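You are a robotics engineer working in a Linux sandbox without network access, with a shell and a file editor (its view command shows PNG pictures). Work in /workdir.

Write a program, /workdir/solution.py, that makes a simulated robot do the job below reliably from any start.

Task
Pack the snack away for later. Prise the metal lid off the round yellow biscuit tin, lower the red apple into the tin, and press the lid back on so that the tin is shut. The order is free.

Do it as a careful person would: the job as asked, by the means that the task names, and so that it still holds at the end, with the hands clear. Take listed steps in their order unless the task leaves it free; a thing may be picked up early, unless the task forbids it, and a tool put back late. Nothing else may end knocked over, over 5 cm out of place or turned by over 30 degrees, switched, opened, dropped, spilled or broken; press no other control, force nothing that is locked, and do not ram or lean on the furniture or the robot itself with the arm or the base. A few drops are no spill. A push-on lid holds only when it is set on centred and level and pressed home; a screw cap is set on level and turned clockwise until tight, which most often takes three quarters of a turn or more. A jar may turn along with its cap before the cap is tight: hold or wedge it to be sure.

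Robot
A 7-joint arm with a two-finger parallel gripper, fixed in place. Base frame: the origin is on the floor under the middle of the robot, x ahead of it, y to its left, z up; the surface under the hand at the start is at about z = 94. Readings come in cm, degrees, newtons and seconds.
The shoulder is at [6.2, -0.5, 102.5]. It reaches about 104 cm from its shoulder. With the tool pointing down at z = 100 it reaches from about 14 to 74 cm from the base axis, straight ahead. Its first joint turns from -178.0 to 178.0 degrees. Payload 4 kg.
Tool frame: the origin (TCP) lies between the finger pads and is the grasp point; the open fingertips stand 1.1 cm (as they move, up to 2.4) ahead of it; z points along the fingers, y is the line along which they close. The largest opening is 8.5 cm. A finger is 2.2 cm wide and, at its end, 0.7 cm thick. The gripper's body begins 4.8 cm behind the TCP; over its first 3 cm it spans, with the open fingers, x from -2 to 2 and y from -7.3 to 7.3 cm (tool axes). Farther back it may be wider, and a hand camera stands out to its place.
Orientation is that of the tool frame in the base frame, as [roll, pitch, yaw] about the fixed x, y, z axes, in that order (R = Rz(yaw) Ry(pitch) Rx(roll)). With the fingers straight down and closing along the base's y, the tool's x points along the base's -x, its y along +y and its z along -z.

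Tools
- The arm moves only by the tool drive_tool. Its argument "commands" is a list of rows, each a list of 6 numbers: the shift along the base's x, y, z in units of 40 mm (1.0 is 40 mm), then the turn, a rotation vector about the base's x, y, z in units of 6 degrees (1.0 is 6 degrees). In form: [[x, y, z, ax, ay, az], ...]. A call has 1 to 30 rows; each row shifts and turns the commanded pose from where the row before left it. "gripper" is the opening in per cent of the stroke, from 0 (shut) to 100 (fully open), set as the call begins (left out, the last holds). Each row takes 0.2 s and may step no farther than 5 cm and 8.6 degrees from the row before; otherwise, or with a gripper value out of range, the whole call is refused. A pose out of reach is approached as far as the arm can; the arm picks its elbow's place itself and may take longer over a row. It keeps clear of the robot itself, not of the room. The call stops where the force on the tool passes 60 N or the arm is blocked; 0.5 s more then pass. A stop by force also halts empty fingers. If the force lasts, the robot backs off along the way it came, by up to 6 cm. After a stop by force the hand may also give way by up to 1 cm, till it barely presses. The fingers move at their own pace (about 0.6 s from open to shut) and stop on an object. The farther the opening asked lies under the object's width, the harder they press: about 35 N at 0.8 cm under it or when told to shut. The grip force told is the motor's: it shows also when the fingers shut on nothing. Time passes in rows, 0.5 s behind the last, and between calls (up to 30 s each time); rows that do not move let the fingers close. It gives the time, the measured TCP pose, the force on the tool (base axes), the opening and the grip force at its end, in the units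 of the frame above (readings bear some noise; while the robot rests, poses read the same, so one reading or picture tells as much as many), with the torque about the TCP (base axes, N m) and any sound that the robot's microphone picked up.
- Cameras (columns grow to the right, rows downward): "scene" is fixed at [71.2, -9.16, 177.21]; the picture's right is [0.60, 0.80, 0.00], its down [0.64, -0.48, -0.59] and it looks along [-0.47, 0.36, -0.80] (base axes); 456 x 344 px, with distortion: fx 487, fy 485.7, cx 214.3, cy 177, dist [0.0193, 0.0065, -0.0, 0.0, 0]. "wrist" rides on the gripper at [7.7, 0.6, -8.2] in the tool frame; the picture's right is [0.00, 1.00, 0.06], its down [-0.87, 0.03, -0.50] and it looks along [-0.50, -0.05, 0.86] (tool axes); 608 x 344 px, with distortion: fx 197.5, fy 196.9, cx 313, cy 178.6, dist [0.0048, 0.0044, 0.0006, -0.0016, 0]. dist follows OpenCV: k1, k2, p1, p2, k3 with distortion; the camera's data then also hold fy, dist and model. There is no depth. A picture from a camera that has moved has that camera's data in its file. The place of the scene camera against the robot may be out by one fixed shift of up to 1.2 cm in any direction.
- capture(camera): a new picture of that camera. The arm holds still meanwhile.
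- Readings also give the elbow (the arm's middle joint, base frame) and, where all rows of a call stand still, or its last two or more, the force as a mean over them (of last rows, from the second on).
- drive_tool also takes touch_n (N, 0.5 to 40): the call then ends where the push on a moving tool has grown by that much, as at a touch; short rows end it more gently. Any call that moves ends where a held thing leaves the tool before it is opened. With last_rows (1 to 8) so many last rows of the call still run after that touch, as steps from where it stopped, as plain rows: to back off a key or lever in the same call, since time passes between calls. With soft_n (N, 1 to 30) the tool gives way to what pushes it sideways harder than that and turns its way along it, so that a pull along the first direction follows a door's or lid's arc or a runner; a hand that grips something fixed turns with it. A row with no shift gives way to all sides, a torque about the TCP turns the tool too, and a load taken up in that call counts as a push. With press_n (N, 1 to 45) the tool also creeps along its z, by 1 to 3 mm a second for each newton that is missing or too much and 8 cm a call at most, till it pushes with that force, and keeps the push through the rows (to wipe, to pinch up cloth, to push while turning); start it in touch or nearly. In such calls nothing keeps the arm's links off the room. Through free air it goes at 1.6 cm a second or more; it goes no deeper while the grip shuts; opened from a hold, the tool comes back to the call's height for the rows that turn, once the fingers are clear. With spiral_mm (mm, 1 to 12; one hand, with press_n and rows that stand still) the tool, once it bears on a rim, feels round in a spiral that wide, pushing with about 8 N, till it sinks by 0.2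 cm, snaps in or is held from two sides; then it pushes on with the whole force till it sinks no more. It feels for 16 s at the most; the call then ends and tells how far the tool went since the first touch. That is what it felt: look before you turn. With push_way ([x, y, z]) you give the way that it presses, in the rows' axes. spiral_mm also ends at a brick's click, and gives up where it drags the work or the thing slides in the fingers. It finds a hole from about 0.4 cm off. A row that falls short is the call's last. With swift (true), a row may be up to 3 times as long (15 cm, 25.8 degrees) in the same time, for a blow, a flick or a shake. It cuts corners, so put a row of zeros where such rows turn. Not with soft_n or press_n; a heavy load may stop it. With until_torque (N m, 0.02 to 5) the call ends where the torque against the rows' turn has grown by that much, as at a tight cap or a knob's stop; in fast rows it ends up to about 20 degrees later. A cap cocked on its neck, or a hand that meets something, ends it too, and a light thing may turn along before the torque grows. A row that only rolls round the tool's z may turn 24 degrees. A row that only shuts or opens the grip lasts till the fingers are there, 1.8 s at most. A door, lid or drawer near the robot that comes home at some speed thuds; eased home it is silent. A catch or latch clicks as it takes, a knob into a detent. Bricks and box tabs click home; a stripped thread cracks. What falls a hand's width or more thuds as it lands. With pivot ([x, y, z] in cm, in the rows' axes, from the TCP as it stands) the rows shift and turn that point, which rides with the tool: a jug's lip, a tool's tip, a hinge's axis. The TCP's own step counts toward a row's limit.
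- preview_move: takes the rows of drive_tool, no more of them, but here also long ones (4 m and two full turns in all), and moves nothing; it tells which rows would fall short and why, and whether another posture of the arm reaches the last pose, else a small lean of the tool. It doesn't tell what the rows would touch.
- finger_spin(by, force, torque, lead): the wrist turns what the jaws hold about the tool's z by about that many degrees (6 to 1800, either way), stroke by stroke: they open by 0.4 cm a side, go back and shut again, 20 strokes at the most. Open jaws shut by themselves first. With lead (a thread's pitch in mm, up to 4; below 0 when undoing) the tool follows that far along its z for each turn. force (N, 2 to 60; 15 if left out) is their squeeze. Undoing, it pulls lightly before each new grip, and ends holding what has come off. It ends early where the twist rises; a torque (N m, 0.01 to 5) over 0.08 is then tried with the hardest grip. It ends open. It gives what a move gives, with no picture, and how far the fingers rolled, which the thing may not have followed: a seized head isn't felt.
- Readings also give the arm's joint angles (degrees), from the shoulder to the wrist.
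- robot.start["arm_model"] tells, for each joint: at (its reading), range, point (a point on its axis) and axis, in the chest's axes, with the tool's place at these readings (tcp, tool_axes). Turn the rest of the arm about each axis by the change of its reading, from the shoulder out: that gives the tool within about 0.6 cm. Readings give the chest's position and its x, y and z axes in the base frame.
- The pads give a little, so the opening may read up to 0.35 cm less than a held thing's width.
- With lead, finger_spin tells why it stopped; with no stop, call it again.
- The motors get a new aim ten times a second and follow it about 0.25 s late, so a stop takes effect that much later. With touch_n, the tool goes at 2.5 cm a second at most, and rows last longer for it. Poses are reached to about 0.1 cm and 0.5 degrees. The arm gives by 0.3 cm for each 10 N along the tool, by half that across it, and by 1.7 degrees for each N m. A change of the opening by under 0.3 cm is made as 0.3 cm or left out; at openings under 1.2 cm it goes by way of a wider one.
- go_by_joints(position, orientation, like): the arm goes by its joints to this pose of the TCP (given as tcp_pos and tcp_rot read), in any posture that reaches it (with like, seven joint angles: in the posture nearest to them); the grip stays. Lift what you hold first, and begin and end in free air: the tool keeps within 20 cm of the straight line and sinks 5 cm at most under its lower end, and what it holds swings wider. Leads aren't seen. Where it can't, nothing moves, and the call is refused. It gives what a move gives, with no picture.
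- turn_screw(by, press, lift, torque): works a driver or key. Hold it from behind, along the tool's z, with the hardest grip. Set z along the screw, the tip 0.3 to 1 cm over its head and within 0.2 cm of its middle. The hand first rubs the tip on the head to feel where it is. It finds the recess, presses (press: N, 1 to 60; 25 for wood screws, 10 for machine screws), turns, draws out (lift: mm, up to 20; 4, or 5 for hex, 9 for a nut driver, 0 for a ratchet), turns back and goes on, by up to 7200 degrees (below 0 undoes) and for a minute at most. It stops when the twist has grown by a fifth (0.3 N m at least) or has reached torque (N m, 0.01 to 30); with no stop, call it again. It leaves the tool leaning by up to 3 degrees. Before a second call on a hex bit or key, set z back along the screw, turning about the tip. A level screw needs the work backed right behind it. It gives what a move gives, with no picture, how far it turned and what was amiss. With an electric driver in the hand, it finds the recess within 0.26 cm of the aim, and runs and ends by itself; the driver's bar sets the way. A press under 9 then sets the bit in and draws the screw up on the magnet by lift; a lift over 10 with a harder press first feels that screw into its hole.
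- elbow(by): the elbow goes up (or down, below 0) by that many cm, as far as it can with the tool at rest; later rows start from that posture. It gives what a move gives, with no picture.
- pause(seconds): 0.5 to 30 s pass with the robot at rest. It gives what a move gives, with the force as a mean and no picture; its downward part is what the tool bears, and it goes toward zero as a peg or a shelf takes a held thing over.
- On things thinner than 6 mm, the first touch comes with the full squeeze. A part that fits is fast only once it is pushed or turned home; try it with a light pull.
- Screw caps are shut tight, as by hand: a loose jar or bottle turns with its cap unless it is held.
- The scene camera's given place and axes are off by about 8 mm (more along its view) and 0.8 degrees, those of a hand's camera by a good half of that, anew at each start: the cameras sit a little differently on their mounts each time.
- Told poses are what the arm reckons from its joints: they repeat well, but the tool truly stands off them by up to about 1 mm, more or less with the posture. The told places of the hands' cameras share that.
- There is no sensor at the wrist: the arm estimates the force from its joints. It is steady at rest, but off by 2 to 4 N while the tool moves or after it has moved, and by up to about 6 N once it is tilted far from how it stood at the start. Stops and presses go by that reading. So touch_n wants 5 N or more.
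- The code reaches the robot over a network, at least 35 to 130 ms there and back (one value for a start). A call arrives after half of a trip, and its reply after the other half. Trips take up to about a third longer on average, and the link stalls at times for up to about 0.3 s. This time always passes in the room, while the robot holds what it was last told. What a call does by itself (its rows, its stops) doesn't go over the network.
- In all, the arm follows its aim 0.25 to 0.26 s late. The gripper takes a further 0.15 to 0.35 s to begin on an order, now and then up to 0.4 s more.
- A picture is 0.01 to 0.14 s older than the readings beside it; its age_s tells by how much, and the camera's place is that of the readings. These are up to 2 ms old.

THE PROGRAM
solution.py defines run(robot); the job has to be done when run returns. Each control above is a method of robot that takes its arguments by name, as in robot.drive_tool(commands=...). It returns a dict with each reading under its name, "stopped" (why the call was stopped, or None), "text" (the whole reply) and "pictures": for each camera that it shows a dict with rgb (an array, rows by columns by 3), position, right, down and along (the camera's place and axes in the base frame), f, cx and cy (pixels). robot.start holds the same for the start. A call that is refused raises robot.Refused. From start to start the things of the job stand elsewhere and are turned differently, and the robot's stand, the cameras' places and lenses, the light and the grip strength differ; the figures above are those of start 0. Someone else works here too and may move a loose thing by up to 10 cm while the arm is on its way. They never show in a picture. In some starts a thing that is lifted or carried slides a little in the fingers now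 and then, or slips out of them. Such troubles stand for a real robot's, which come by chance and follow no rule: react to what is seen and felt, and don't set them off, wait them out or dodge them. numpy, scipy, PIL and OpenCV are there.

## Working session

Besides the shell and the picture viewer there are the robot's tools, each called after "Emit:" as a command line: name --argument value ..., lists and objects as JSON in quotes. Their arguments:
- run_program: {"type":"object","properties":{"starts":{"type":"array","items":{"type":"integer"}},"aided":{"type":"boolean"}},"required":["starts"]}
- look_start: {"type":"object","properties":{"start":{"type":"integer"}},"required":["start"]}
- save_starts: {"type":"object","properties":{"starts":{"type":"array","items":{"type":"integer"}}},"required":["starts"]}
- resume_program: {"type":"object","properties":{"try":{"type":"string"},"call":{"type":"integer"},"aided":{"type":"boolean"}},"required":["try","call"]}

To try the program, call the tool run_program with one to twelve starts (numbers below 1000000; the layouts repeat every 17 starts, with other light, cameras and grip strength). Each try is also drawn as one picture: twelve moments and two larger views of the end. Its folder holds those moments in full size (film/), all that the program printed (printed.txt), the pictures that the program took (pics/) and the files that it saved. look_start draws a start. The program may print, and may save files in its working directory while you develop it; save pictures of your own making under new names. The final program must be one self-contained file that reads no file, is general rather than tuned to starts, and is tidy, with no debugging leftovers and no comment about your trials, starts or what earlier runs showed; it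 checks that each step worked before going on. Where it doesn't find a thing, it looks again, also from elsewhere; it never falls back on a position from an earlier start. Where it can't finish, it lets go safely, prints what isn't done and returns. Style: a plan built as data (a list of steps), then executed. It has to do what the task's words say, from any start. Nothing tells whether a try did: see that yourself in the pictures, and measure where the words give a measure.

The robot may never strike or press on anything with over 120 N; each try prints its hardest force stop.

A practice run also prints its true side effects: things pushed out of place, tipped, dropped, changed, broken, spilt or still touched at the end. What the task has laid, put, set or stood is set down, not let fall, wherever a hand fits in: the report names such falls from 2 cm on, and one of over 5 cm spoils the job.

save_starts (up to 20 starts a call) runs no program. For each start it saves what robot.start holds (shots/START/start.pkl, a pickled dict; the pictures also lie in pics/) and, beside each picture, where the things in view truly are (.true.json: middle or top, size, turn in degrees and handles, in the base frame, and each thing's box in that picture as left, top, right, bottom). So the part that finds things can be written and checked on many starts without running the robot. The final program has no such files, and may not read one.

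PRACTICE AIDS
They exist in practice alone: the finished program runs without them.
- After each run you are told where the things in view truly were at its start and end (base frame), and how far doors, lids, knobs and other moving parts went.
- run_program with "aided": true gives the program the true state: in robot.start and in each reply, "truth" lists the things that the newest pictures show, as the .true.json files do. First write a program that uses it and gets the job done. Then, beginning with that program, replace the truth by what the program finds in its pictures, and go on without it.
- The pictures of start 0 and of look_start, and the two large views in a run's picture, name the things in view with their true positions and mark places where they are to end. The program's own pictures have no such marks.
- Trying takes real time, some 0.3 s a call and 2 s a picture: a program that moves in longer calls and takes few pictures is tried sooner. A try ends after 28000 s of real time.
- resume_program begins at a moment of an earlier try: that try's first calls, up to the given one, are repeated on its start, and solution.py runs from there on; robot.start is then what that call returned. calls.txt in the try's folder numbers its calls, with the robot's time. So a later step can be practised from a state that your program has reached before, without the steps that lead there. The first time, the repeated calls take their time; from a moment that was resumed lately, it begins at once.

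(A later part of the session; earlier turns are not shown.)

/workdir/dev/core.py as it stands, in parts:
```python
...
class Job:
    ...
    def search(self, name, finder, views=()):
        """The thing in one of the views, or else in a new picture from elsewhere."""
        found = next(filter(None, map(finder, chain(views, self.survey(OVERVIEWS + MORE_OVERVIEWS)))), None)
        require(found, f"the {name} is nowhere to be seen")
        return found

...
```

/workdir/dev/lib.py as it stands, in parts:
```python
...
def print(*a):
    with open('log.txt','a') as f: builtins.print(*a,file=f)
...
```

View /workdir/runs/019_start3009/film.png

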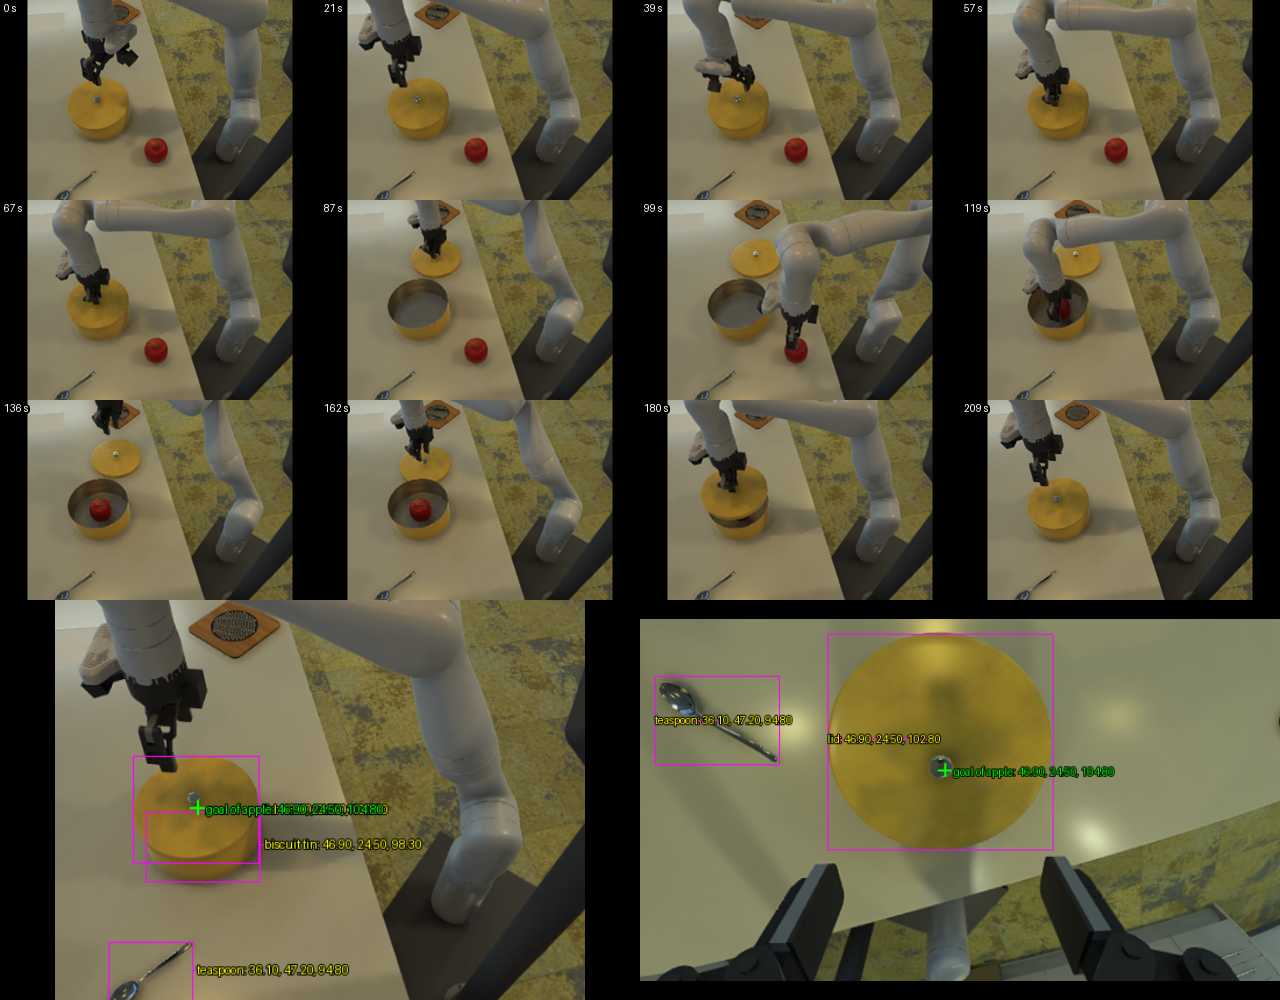

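```bash
cd /workdir && python - <<'E'
import glob,re,numpy as np
v=[]
for f in sorted(glob.glob('runs/*/log.txt')):
    s=open(f).read()
    i=s.rfind('STEP press the lid home')
    if i<0: continue
    m=re.search(r'-> land (\S+)',s[i:])
    z=re.findall(r"\('lid', \[[^,]+, [^,]+, ([\d.]+)\]",s)
    if m and z: v.append((round(float(m.group(1)),2),round(float(z[-1])-float(z[0]),1),f))
print(len(v)); print(sorted(v)[-12:]); 
from collections import Counter
print(Counter(x[1] for x in v))
E
```

```text
61
[(0.04, 0.0, 'runs/018_start9/log.txt'), (0.04, 0.0, 'runs/020_start3009/log.txt'), (0.09, 0.0, 'runs/012_start1001/log.txt'), (0.09, 0.1, 'runs/012_start1006/log.txt'), (0.11, 0.1, 'runs/013_start1010/log.txt'), (0.11, 0.1, 'runs/014_start2/log.txt'), (0.11, 0.1, 'runs/015_start20/log.txt'), (0.11, 0.1, 'runs/018_start2/log.txt'), (0.12, 0.1, 'runs/015_start18/log.txt'), (0.13, 0.0, 'runs/012_start1005/log.txt'), (0.14, 0.1, 'runs/012_start1002/log.txt'), (0.17, 0.1, 'runs/017_start2008/log.txt')]
Counter({0.0: 50, 0.1: 8, 4.5: 2, -0.1: 1})
```

```bash
cd /workdir && cp dev/core.py solution.py && cmp solution.py dev/final_v1.py && cmp solution.py runs/019_start3001/solution.py && echo "final restored"; python - <<'E'
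import glob,re
for f in sorted(glob.glob('/workdir/runs/*/log.txt')):
    s=open(f).read()
    z=re.findall(r"\('lid', \[[^,]+, [^,]+, ([\d.]+)\]",s)
    if 'STEP press the lid home' in s and z and abs(float(z[-1])-float(z[0]))>1: print(f,z[0],z[-1],open(f.replace('log.txt','printed.txt')).read()[-400:])
E
```

```text
final restored
/workdir/runs/007_start12/log.txt 103.3 107.8  commanded pose is now the measured one).
Could not press the lid home: the hand did not get there (stopped in row 2: the held thing left the tool; the commanded pose is now the measured one).
Could not press the lid home: the hand did not get there (stopped in row 3: the held thing left the tool; the commanded pose is now the measured one).
Not done: press the lid home; see that the tin is shut.

/workdir/runs/007_start5/log.txt 103.5 108.0  commanded pose is now the measured one).
Could not press the lid home: the hand did not get there (stopped in row 2: the held thing left the tool; the commanded pose is now the measured one).
Could not press the lid home: the hand did not get there (stopped in row 2: the held thing left the tool; the commanded pose is now the measured one).
Not done: press the lid home; see that the tin is shut.
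```

Emit:
run_program --starts '[3013,3014,3015,3016,3017,40021,51234,62345,73456,84567,95678,106789]' --aided false

```text
start 3013: the program ran to its end; ended at 189 s after 116 calls; force stops 0; side effects: none; picture: runs/023_start3013/film.png
truly, at the start (base frame, cm): biscuit tin middle [48.2, 18.9, 99.1], turned -40.0 degrees; apple middle [39.6, 42.7, 98.2], turned 7.0 degrees; lid middle [48.2, 18.9, 103.7], turned -40.0 degrees; teaspoon middle [29.3, 47.2, 95.6], turned 26.0 degrees
truly, at the end (base frame, cm): biscuit tin middle [48.3, 19.0, 99.1], turned -40.0 degrees; lid middle [48.3, 19.0, 103.7], turned -40.0 degrees; teaspoon middle [29.3, 47.2, 95.6], turned 26.0 degrees; near cable flap middle [71.9, 44.4, 94.6], turned to -0.0 degrees (shut 0.0, open 100.0)
truly, parts that move: near cable flap turns from 0 (shut) to 100 (open) degrees: -0 at the start, -0 to -0 on the way, -0 at the end; far cable flap turns from 0 (shut) to 100 (open) degrees: -0 at the start, -0 to -0 on the way, -0 at the end
The apple is in the tin and the lid is pressed home.

start 3014: the program ran to its end; ended at 188 s after 115 calls; force stops 0; side effects: none; picture: runs/023_start3014/film.png
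truly, at the start (base frame, cm): biscuit tin middle [49.6, 15.4, 99.0], turned -52.0 degrees; apple middle [26.6, 38.8, 98.0], turned 114.0 degrees; lid middle [49.6, 15.4, 103.5], turned -52.0 degrees
truly, at the end (base frame, cm): biscuit tin middle [49.7, 15.4, 99.0], turned -52.0 degrees; lid middle [49.7, 15.4, 103.5], turned -49.0 degrees; teaspoon middle [36.2, 47.1, 95.5], turned 12.0 degrees; near cable flap middle [74.5, 37.9, 94.5], turned to -0.0 degrees (shut 0.0, open 100.0)
truly, parts that move: near cable flap turns from 0 (shut) to 100 (open) degrees: -0 at the start, -0 to -0 on the way, -0 at the end; far cable flap turns from 0 (shut) to 100 (open) degrees: -0 at the start, -0 to -0 on the way, -0 at the end
The apple is in the tin and the lid is pressed home.

start 3015: the program ran to its end; ended at 180 s after 116 calls; force stops 0; side effects: none; picture: runs/023_start3015/film.png
truly, at the start (base frame, cm): biscuit tin middle [56.4, 13.2, 98.9], turned -36.0 degrees; apple middle [17.2, 24.1, 97.9], turned -163.0 degrees; lid middle [56.4, 13.2, 103.4], turned -36.0 degrees
truly, at the end (base frame, cm): biscuit tin middle [56.5, 13.3, 98.9], turned -36.0 degrees; lid middle [56.5, 13.3, 103.4], turned -37.0 degrees; near cable flap middle [81.6, 33.6, 94.4], turned to -0.0 degrees (shut 0.0, open 100.0); teaspoon middle [39.1, 42.5, 95.3], turned 3.0 degrees; sugar bowl lid middle [46.6, 51.4, 102.2], turned -67.0 degrees; sugar bowl middle [46.6, 51.4, 97.9], turned -67.0 degrees
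truly, parts that move: near cable flap turns from 0 (shut) to 100 (open) degrees: -0 at the start, -0 to -0 on the way, -0 at the end; far cable flap turns from 0 (shut) to 100 (open) degrees: -0 at the start, -0 to -0 on the way, -0 at the end
The apple is in the tin and the lid is pressed home.

start 3016: the program ran to its end; ended at 192 s after 117 calls; force stops 0; side effects: none; picture: runs/023_start3016/film.png
truly, at the start (base frame, cm): biscuit tin middle [49.8, 9.3, 99.0], turned -29.0 degrees; apple middle [30.1, 31.6, 98.1], turned -164.0 degrees; sugar bowl lid middle [33.6, 49.9, 102.4], turned -40.0 degrees; teaspoon middle [39.4, 37.6, 95.5], turned -28.0 degrees; sugar bowl middle [33.6, 49.9, 98.0], turned -40.0 degrees; lid middle [49.8, 9.3, 103.6], turned -29.0 degrees; milk jug middle [20.8, 58.5, 99.8], turned 159.0 degrees; blue mug middle [49.3, 65.5, 99.5], turned 84.0 degrees
truly, at the end (base frame, cm): biscuit tin middle [49.9, 9.3, 99.0], turned -29.0 degrees; lid middle [49.9, 9.3, 103.7], turned -27.0 degrees; teaspoon middle [39.4, 37.6, 95.5], turned -28.0 degrees; near cable flap middle [77.5, 30.1, 94.5], turned to -0.0 degrees (shut 0.0, open 100.0)
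truly, parts that move: near cable flap turns from 0 (shut) to 100 (open) degrees: -0 at the start, -0 to -0 on the way, -0 at the end; far cable flap turns from 0 (shut) to 100 (open) degrees: -0 at the start, -0 to -0 on the way, -0 at the end
The apple is in the tin and the lid is pressed home.

start 3017: the program ran to its end; ended at 198 s after 116 calls; force stops 0; side effects: none; picture: runs/023_start3017/film.png
truly, at the start (base frame, cm): biscuit tin middle [48.5, 10.8, 99.1], turned -44.0 degrees; apple middle [30.2, 4.6, 98.2], turned -80.0 degrees; lid middle [48.5, 10.8, 103.7], turned -44.0 degrees
truly, at the end (base frame, cm): biscuit tin middle [48.5, 10.7, 99.1], turned -44.0 degrees; lid middle [48.5, 10.7, 103.7], turned -42.0 degrees; near cable flap middle [75.3, 30.2, 94.6], turned to -0.0 degrees (shut 0.0, open 100.0); teaspoon middle [40.2, 46.2, 95.6], turned 69.0 degrees
truly, parts that move: near cable flap turns from 0 (shut) to 100 (open) degrees: -0 at the start, -0 to -0 on the way, -0 at the end; far cable flap turns from 0 (shut) to 100 (open) degrees: -0 at the start, -0 to -0 on the way, -0 at the end
The apple is in the tin and the lid is pressed home.

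start 40021: the program ran to its end; ended at 178 s after 115 calls; force stops 0; side effects: none; picture: runs/023_start40021/film.png
truly, at the start (base frame, cm): biscuit tin middle [49.2, 13.7, 98.4], turned -61.0 degrees; apple middle [23.9, 38.5, 97.5], turned 36.0 degrees; lid middle [49.2, 13.7, 103.0], turned -61.0 degrees
truly, at the end (base frame, cm): biscuit tin middle [49.3, 13.7, 98.4], turned -61.0 degrees; lid middle [49.3, 13.7, 103.0], turned -61.0 degrees; near cable flap middle [74.7, 37.4, 93.9], turned to -0.0 degrees (shut 0.0, open 100.0); teaspoon middle [40.5, 47.7, 94.9], turned 17.0 degrees
truly, parts that move: near cable flap turns from 0 (shut) to 100 (open) degrees: -0 at the start, -0 to -0 on the way, -0 at the end
The apple is in the tin and the lid is pressed home.

start 51234: the program ran to its end; ended at 181 s after 116 calls; force stops 0; side effects: none; picture: runs/023_start51234/film.png
truly, at the start (base frame, cm): biscuit tin middle [46.8, 22.9, 97.3], turned -56.0 degrees; apple middle [15.8, 34.6, 96.4], turned 66.0 degrees; lid middle [46.8, 22.9, 101.9], turned -56.0 degrees; teaspoon middle [27.4, 49.2, 93.8], turned 45.0 degrees; sugar bowl lid middle [30.5, 64.4, 100.7], turned -45.0 degrees; sugar bowl middle [30.5, 64.4, 96.3], turned -45.0 degrees
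truly, at the end (base frame, cm): biscuit tin middle [46.9, 22.8, 97.3], turned -56.0 degrees; lid middle [46.9, 22.8, 101.9], turned -56.0 degrees; teaspoon middle [27.4, 49.2, 93.8], turned 45.0 degrees
truly, parts that move: near cable flap turns from 0 (shut) to 100 (open) degrees: -0 at the start, -0 to -0 on the way, -0 at the end; far cable flap turns from 0 (shut) to 100 (open) degrees: -0 at the start, -0 to -0 on the way, -0 at the end
The apple is in the tin and the lid is pressed home.

start 62345: the program ran to its end; ended at 182 s after 116 calls; force stops 0; side effects: none; picture: runs/023_start62345/film.png
truly, at the start (base frame, cm): biscuit tin middle [56.4, 13.2, 98.9], turned -36.0 degrees; apple middle [17.2, 24.1, 97.9], turned -163.0 degrees; milk jug middle [26.4, 55.8, 99.6], turned 179.0 degrees; teaspoon middle [39.1, 42.5, 95.3], turned 3.0 degrees; sugar bowl lid middle [46.6, 51.4, 102.2], turned -67.0 degrees; sugar bowl middle [46.6, 51.4, 97.9], turned -67.0 degrees
truly, at the end (base frame, cm): biscuit tin middle [56.5, 13.2, 98.9], turned -36.0 degrees; lid middle [56.5, 13.2, 103.4], turned -36.0 degrees; near cable flap middle [81.6, 33.6, 94.4], turned to -0.0 degrees (shut 0.0, open 100.0); teaspoon middle [39.1, 42.5, 95.3], turned 3.0 degrees; sugar bowl lid middle [46.6, 51.4, 102.2], turned -67.0 degrees
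truly, parts that move: near cable flap turns from 0 (shut) to 100 (open) degrees: -0 at the start, -0 to -0 on the way, -0 at the end; far cable flap turns from 0 (shut) to 100 (open) degrees: -0 at the start, -0 to -0 on the way, -0 at the end
The apple is in the tin and the lid is pressed home.

start 73456: the program ran to its end; ended at 180 s after 115 calls; force stops 0; side effects: none; picture: runs/023_start73456/film.png
truly, at the start (base frame, cm): biscuit tin middle [45.0, 16.4, 98.5], turned -43.0 degrees; apple middle [42.1, 39.7, 97.5], turned 5.0 degrees; lid middle [45.0, 16.4, 103.0], turned -43.0 degrees
truly, at the end (base frame, cm): biscuit tin middle [45.0, 16.4, 98.5], turned -44.0 degrees; lid middle [45.0, 16.4, 103.0], turned -46.0 degrees; teaspoon middle [28.3, 42.3, 94.9], turned 86.0 degrees; near cable flap middle [69.5, 40.8, 94.0], turned to -0.0 degrees (shut 0.0, open 100.0)
truly, parts that move: near cable flap turns from 0 (shut) to 100 (open) degrees: -0 at the start, -0 to -0 on the way, -0 at the end; far cable flap turns from 0 (shut) to 100 (open) degrees: -0 at the start, -0 to -0 on the way, -0 at the end
The apple is in the tin and the lid is pressed home.

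start 84567: the program ran to its end; ended at 179 s after 116 calls; force stops 0; side effects: none; picture: runs/023_start84567/film.png
truly, at the start (base frame, cm): biscuit tin middle [52.3, 8.6, 98.3], turned -38.0 degrees; apple middle [25.1, 34.2, 97.4], turned -129.0 degrees; lid middle [52.3, 8.6, 102.9], turned -38.0 degrees; sugar bowl lid middle [36.8, 51.9, 101.7], turned 8.0 degrees; teaspoon middle [47.9, 40.8, 94.8], turned -12.0 degrees; sugar bowl middle [36.8, 51.9, 97.3], turned 8.0 degrees; milk jug middle [21.3, 57.5, 99.1], turned 176.0 degrees; blue mug middle [53.2, 57.2, 98.8], turned 100.0 degrees; flask cup middle [44.4, 70.7, 118.7], turned 23.0 degrees
truly, at the end (base frame, cm): biscuit tin middle [52.3, 8.6, 98.3], turned -38.0 degrees; lid middle [52.3, 8.6, 102.9], turned -38.0 degrees; teaspoon middle [47.9, 40.8, 94.8], turned -12.0 degrees; near cable flap middle [79.5, 29.5, 93.8], turned to -0.0 degrees (shut 0.0, open 100.0)
truly, parts that move: near cable flap turns from 0 (shut) to 100 (open) degrees: -0 at the start, -0 to -0 on the way, -0 at the end; far cable flap turns from 0 (shut) to 100 (open) degrees: -0 at the start, -0 to -0 on the way, -0 at the end
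The apple is in the tin and the lid is pressed home.

start 95678: the program ran to its end; ended at 181 s after 116 calls; force stops 0; side effects: none; picture: runs/023_start95678/film.png
truly, at the start (base frame, cm): biscuit tin middle [47.5, 10.2, 98.0], turned -57.0 degrees; apple middle [23.0, 19.8, 97.1], turned 32.0 degrees; lid middle [47.5, 10.2, 102.6], turned -57.0 degrees; teaspoon middle [44.0, 38.3, 94.5], turned 89.0 degrees
truly, at the end (base frame, cm): biscuit tin middle [47.5, 10.3, 98.0], turned -57.0 degrees; lid middle [47.5, 10.3, 102.6], turned -56.0 degrees; teaspoon middle [44.0, 38.3, 94.5], turned 89.0 degrees
truly, parts that move: near cable flap turns from 0 (shut) to 100 (open) degrees: -0 at the start, -0 to -0 on the way, -0 at the end
The apple is in the tin and the lid is pressed home.

start 106789: the program ran to its end; ended at 180 s after 115 calls; force stops 0; side effects: none; picture: runs/023_start106789/film.png
truly, at the start (base frame, cm): biscuit tin middle [48.8, 10.3, 98.8], turned -37.0 degrees; apple middle [32.6, 31.1, 97.8], turned -42.0 degrees; lid middle [48.8, 10.3, 103.3], turned -37.0 degrees; teaspoon middle [44.6, 45.1, 95.3], turned 55.0 degrees; sugar bowl lid middle [41.8, 58.6, 102.1], turned -43.0 degrees
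truly, at the end (base frame, cm): biscuit tin middle [48.9, 10.2, 98.8], turned -37.0 degrees; lid middle [48.9, 10.2, 103.3], turned -37.0 degrees; near cable flap middle [77.2, 30.2, 94.3], turned to -0.0 degrees (shut 0.0, open 100.0); teaspoon middle [44.6, 45.1, 95.3], turned 55.0 degrees
truly, parts that move: near cable flap turns from 0 (shut) to 100 (open) degrees: -0 at the start, -0 to -0 on the way, -0 at the end; far cable flap turns from 0 (shut) to 100 (open) degrees: -0 at the start, -0 to -0 on the way, -0 at the end
The apple is in the tin and the lid is pressed home.
```

```bash
cd /workdir && python - <<'E'
import glob,os
from PIL import Image,ImageDraw
dirs=sorted(glob.glob('runs/019_*'))+sorted(glob.glob('runs/023_*'),key=lambda d:int(d.split('start')[1]))
W,H=228,172
im=Image.new('RGB',(W*8,H*6))
for i,d in enumerate(dirs):
    fr=sorted(glob.glob(d+'/film/*.png'))
    t=[int(os.path.basename(f).split('_')[1][:-5]) for f in fr]
    want=t[-1]-(47 if '3009' not in d else 70)
    k=min(range(len(t)),key=lambda j:abs(t[j]-want))
    for j,f in enumerate((fr[k],fr[-1])):
        p=Image.open(f).convert('RGB').resize((W,H)); ImageDraw.Draw(p).text((3,3),d.split('start')[1]+' '+os.path.basename(f)[3:-4],fill=(0,255,255))
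        im.paste(p,(((i%4)*2+j)*W,(i//4)*H))
im.save('dev/final_montage.png')
E
cmp solution.py runs/023_start3013/solution.py && echo "solution.py is the tested file"; cat runs/019_*/printed.txt runs/023_*/printed.txt | sort | uniq -c
```

```text
solution.py is the tested file
      1 Could not bring the lid to the tin: the lid slipped out of the fingers.
     24 The apple is in the tin and the lid is pressed home.
```

View /workdir/dev/final_montage.png

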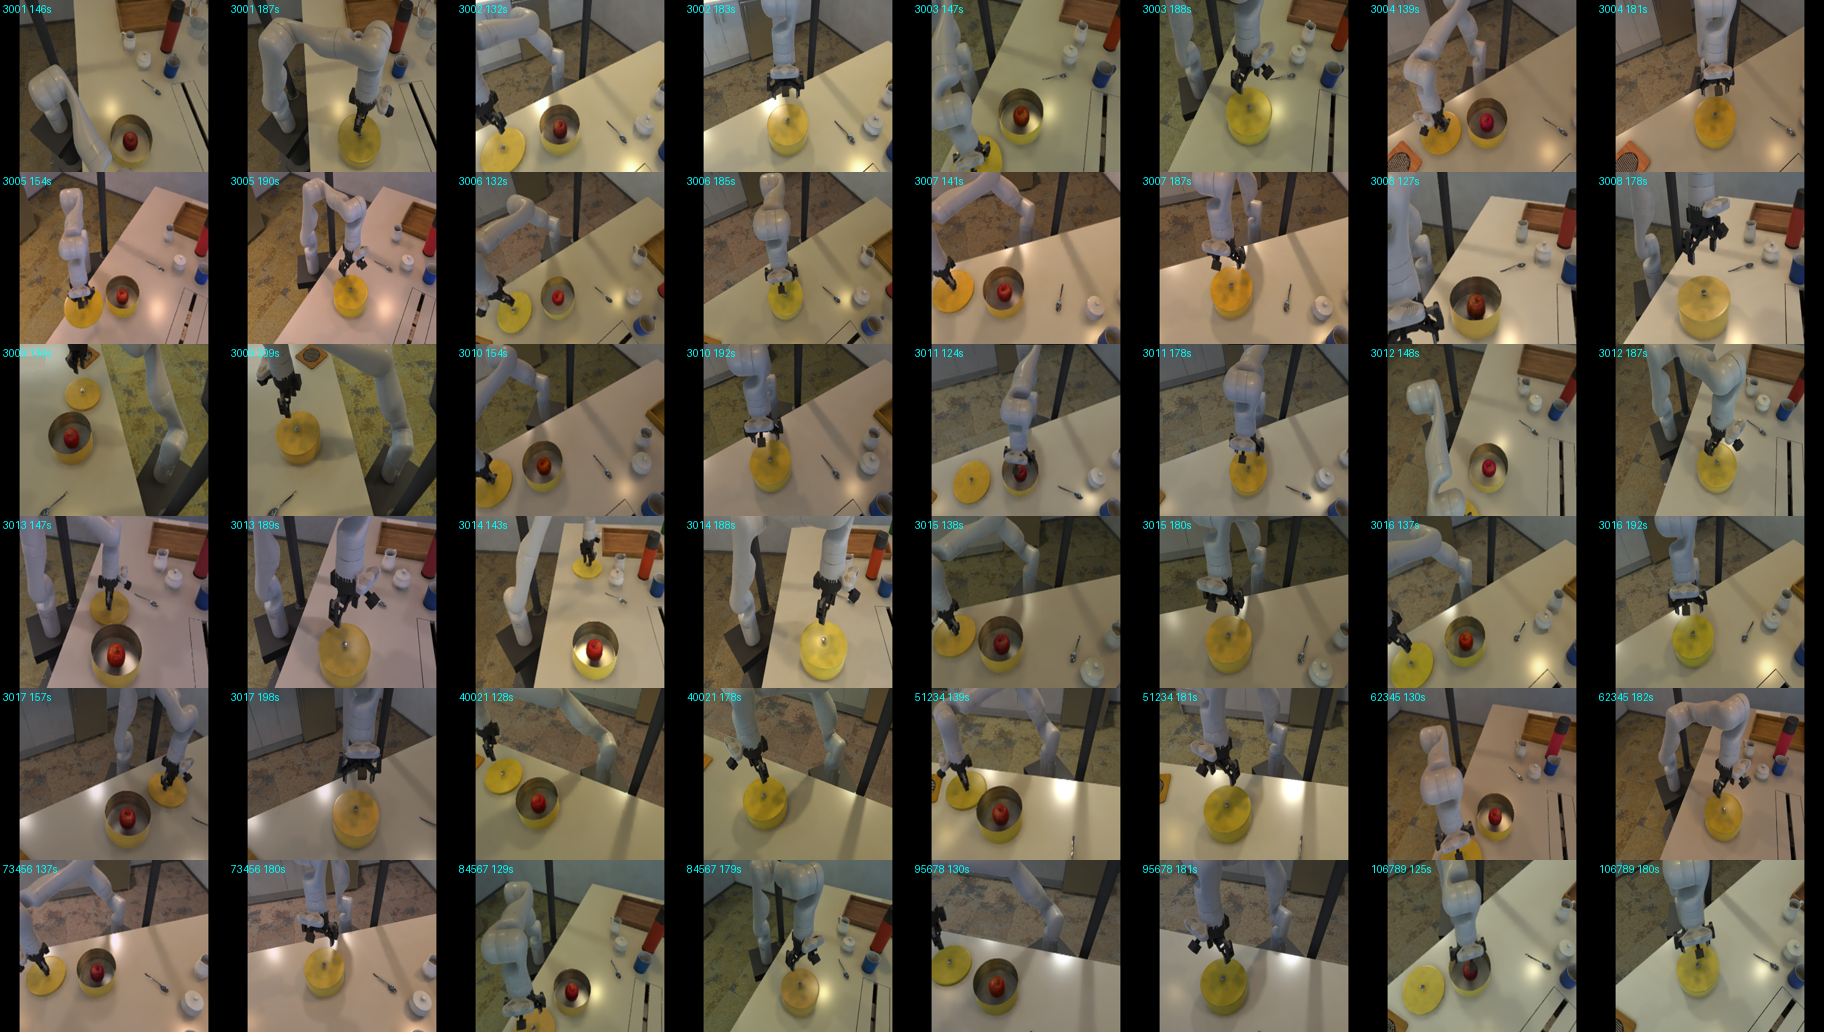

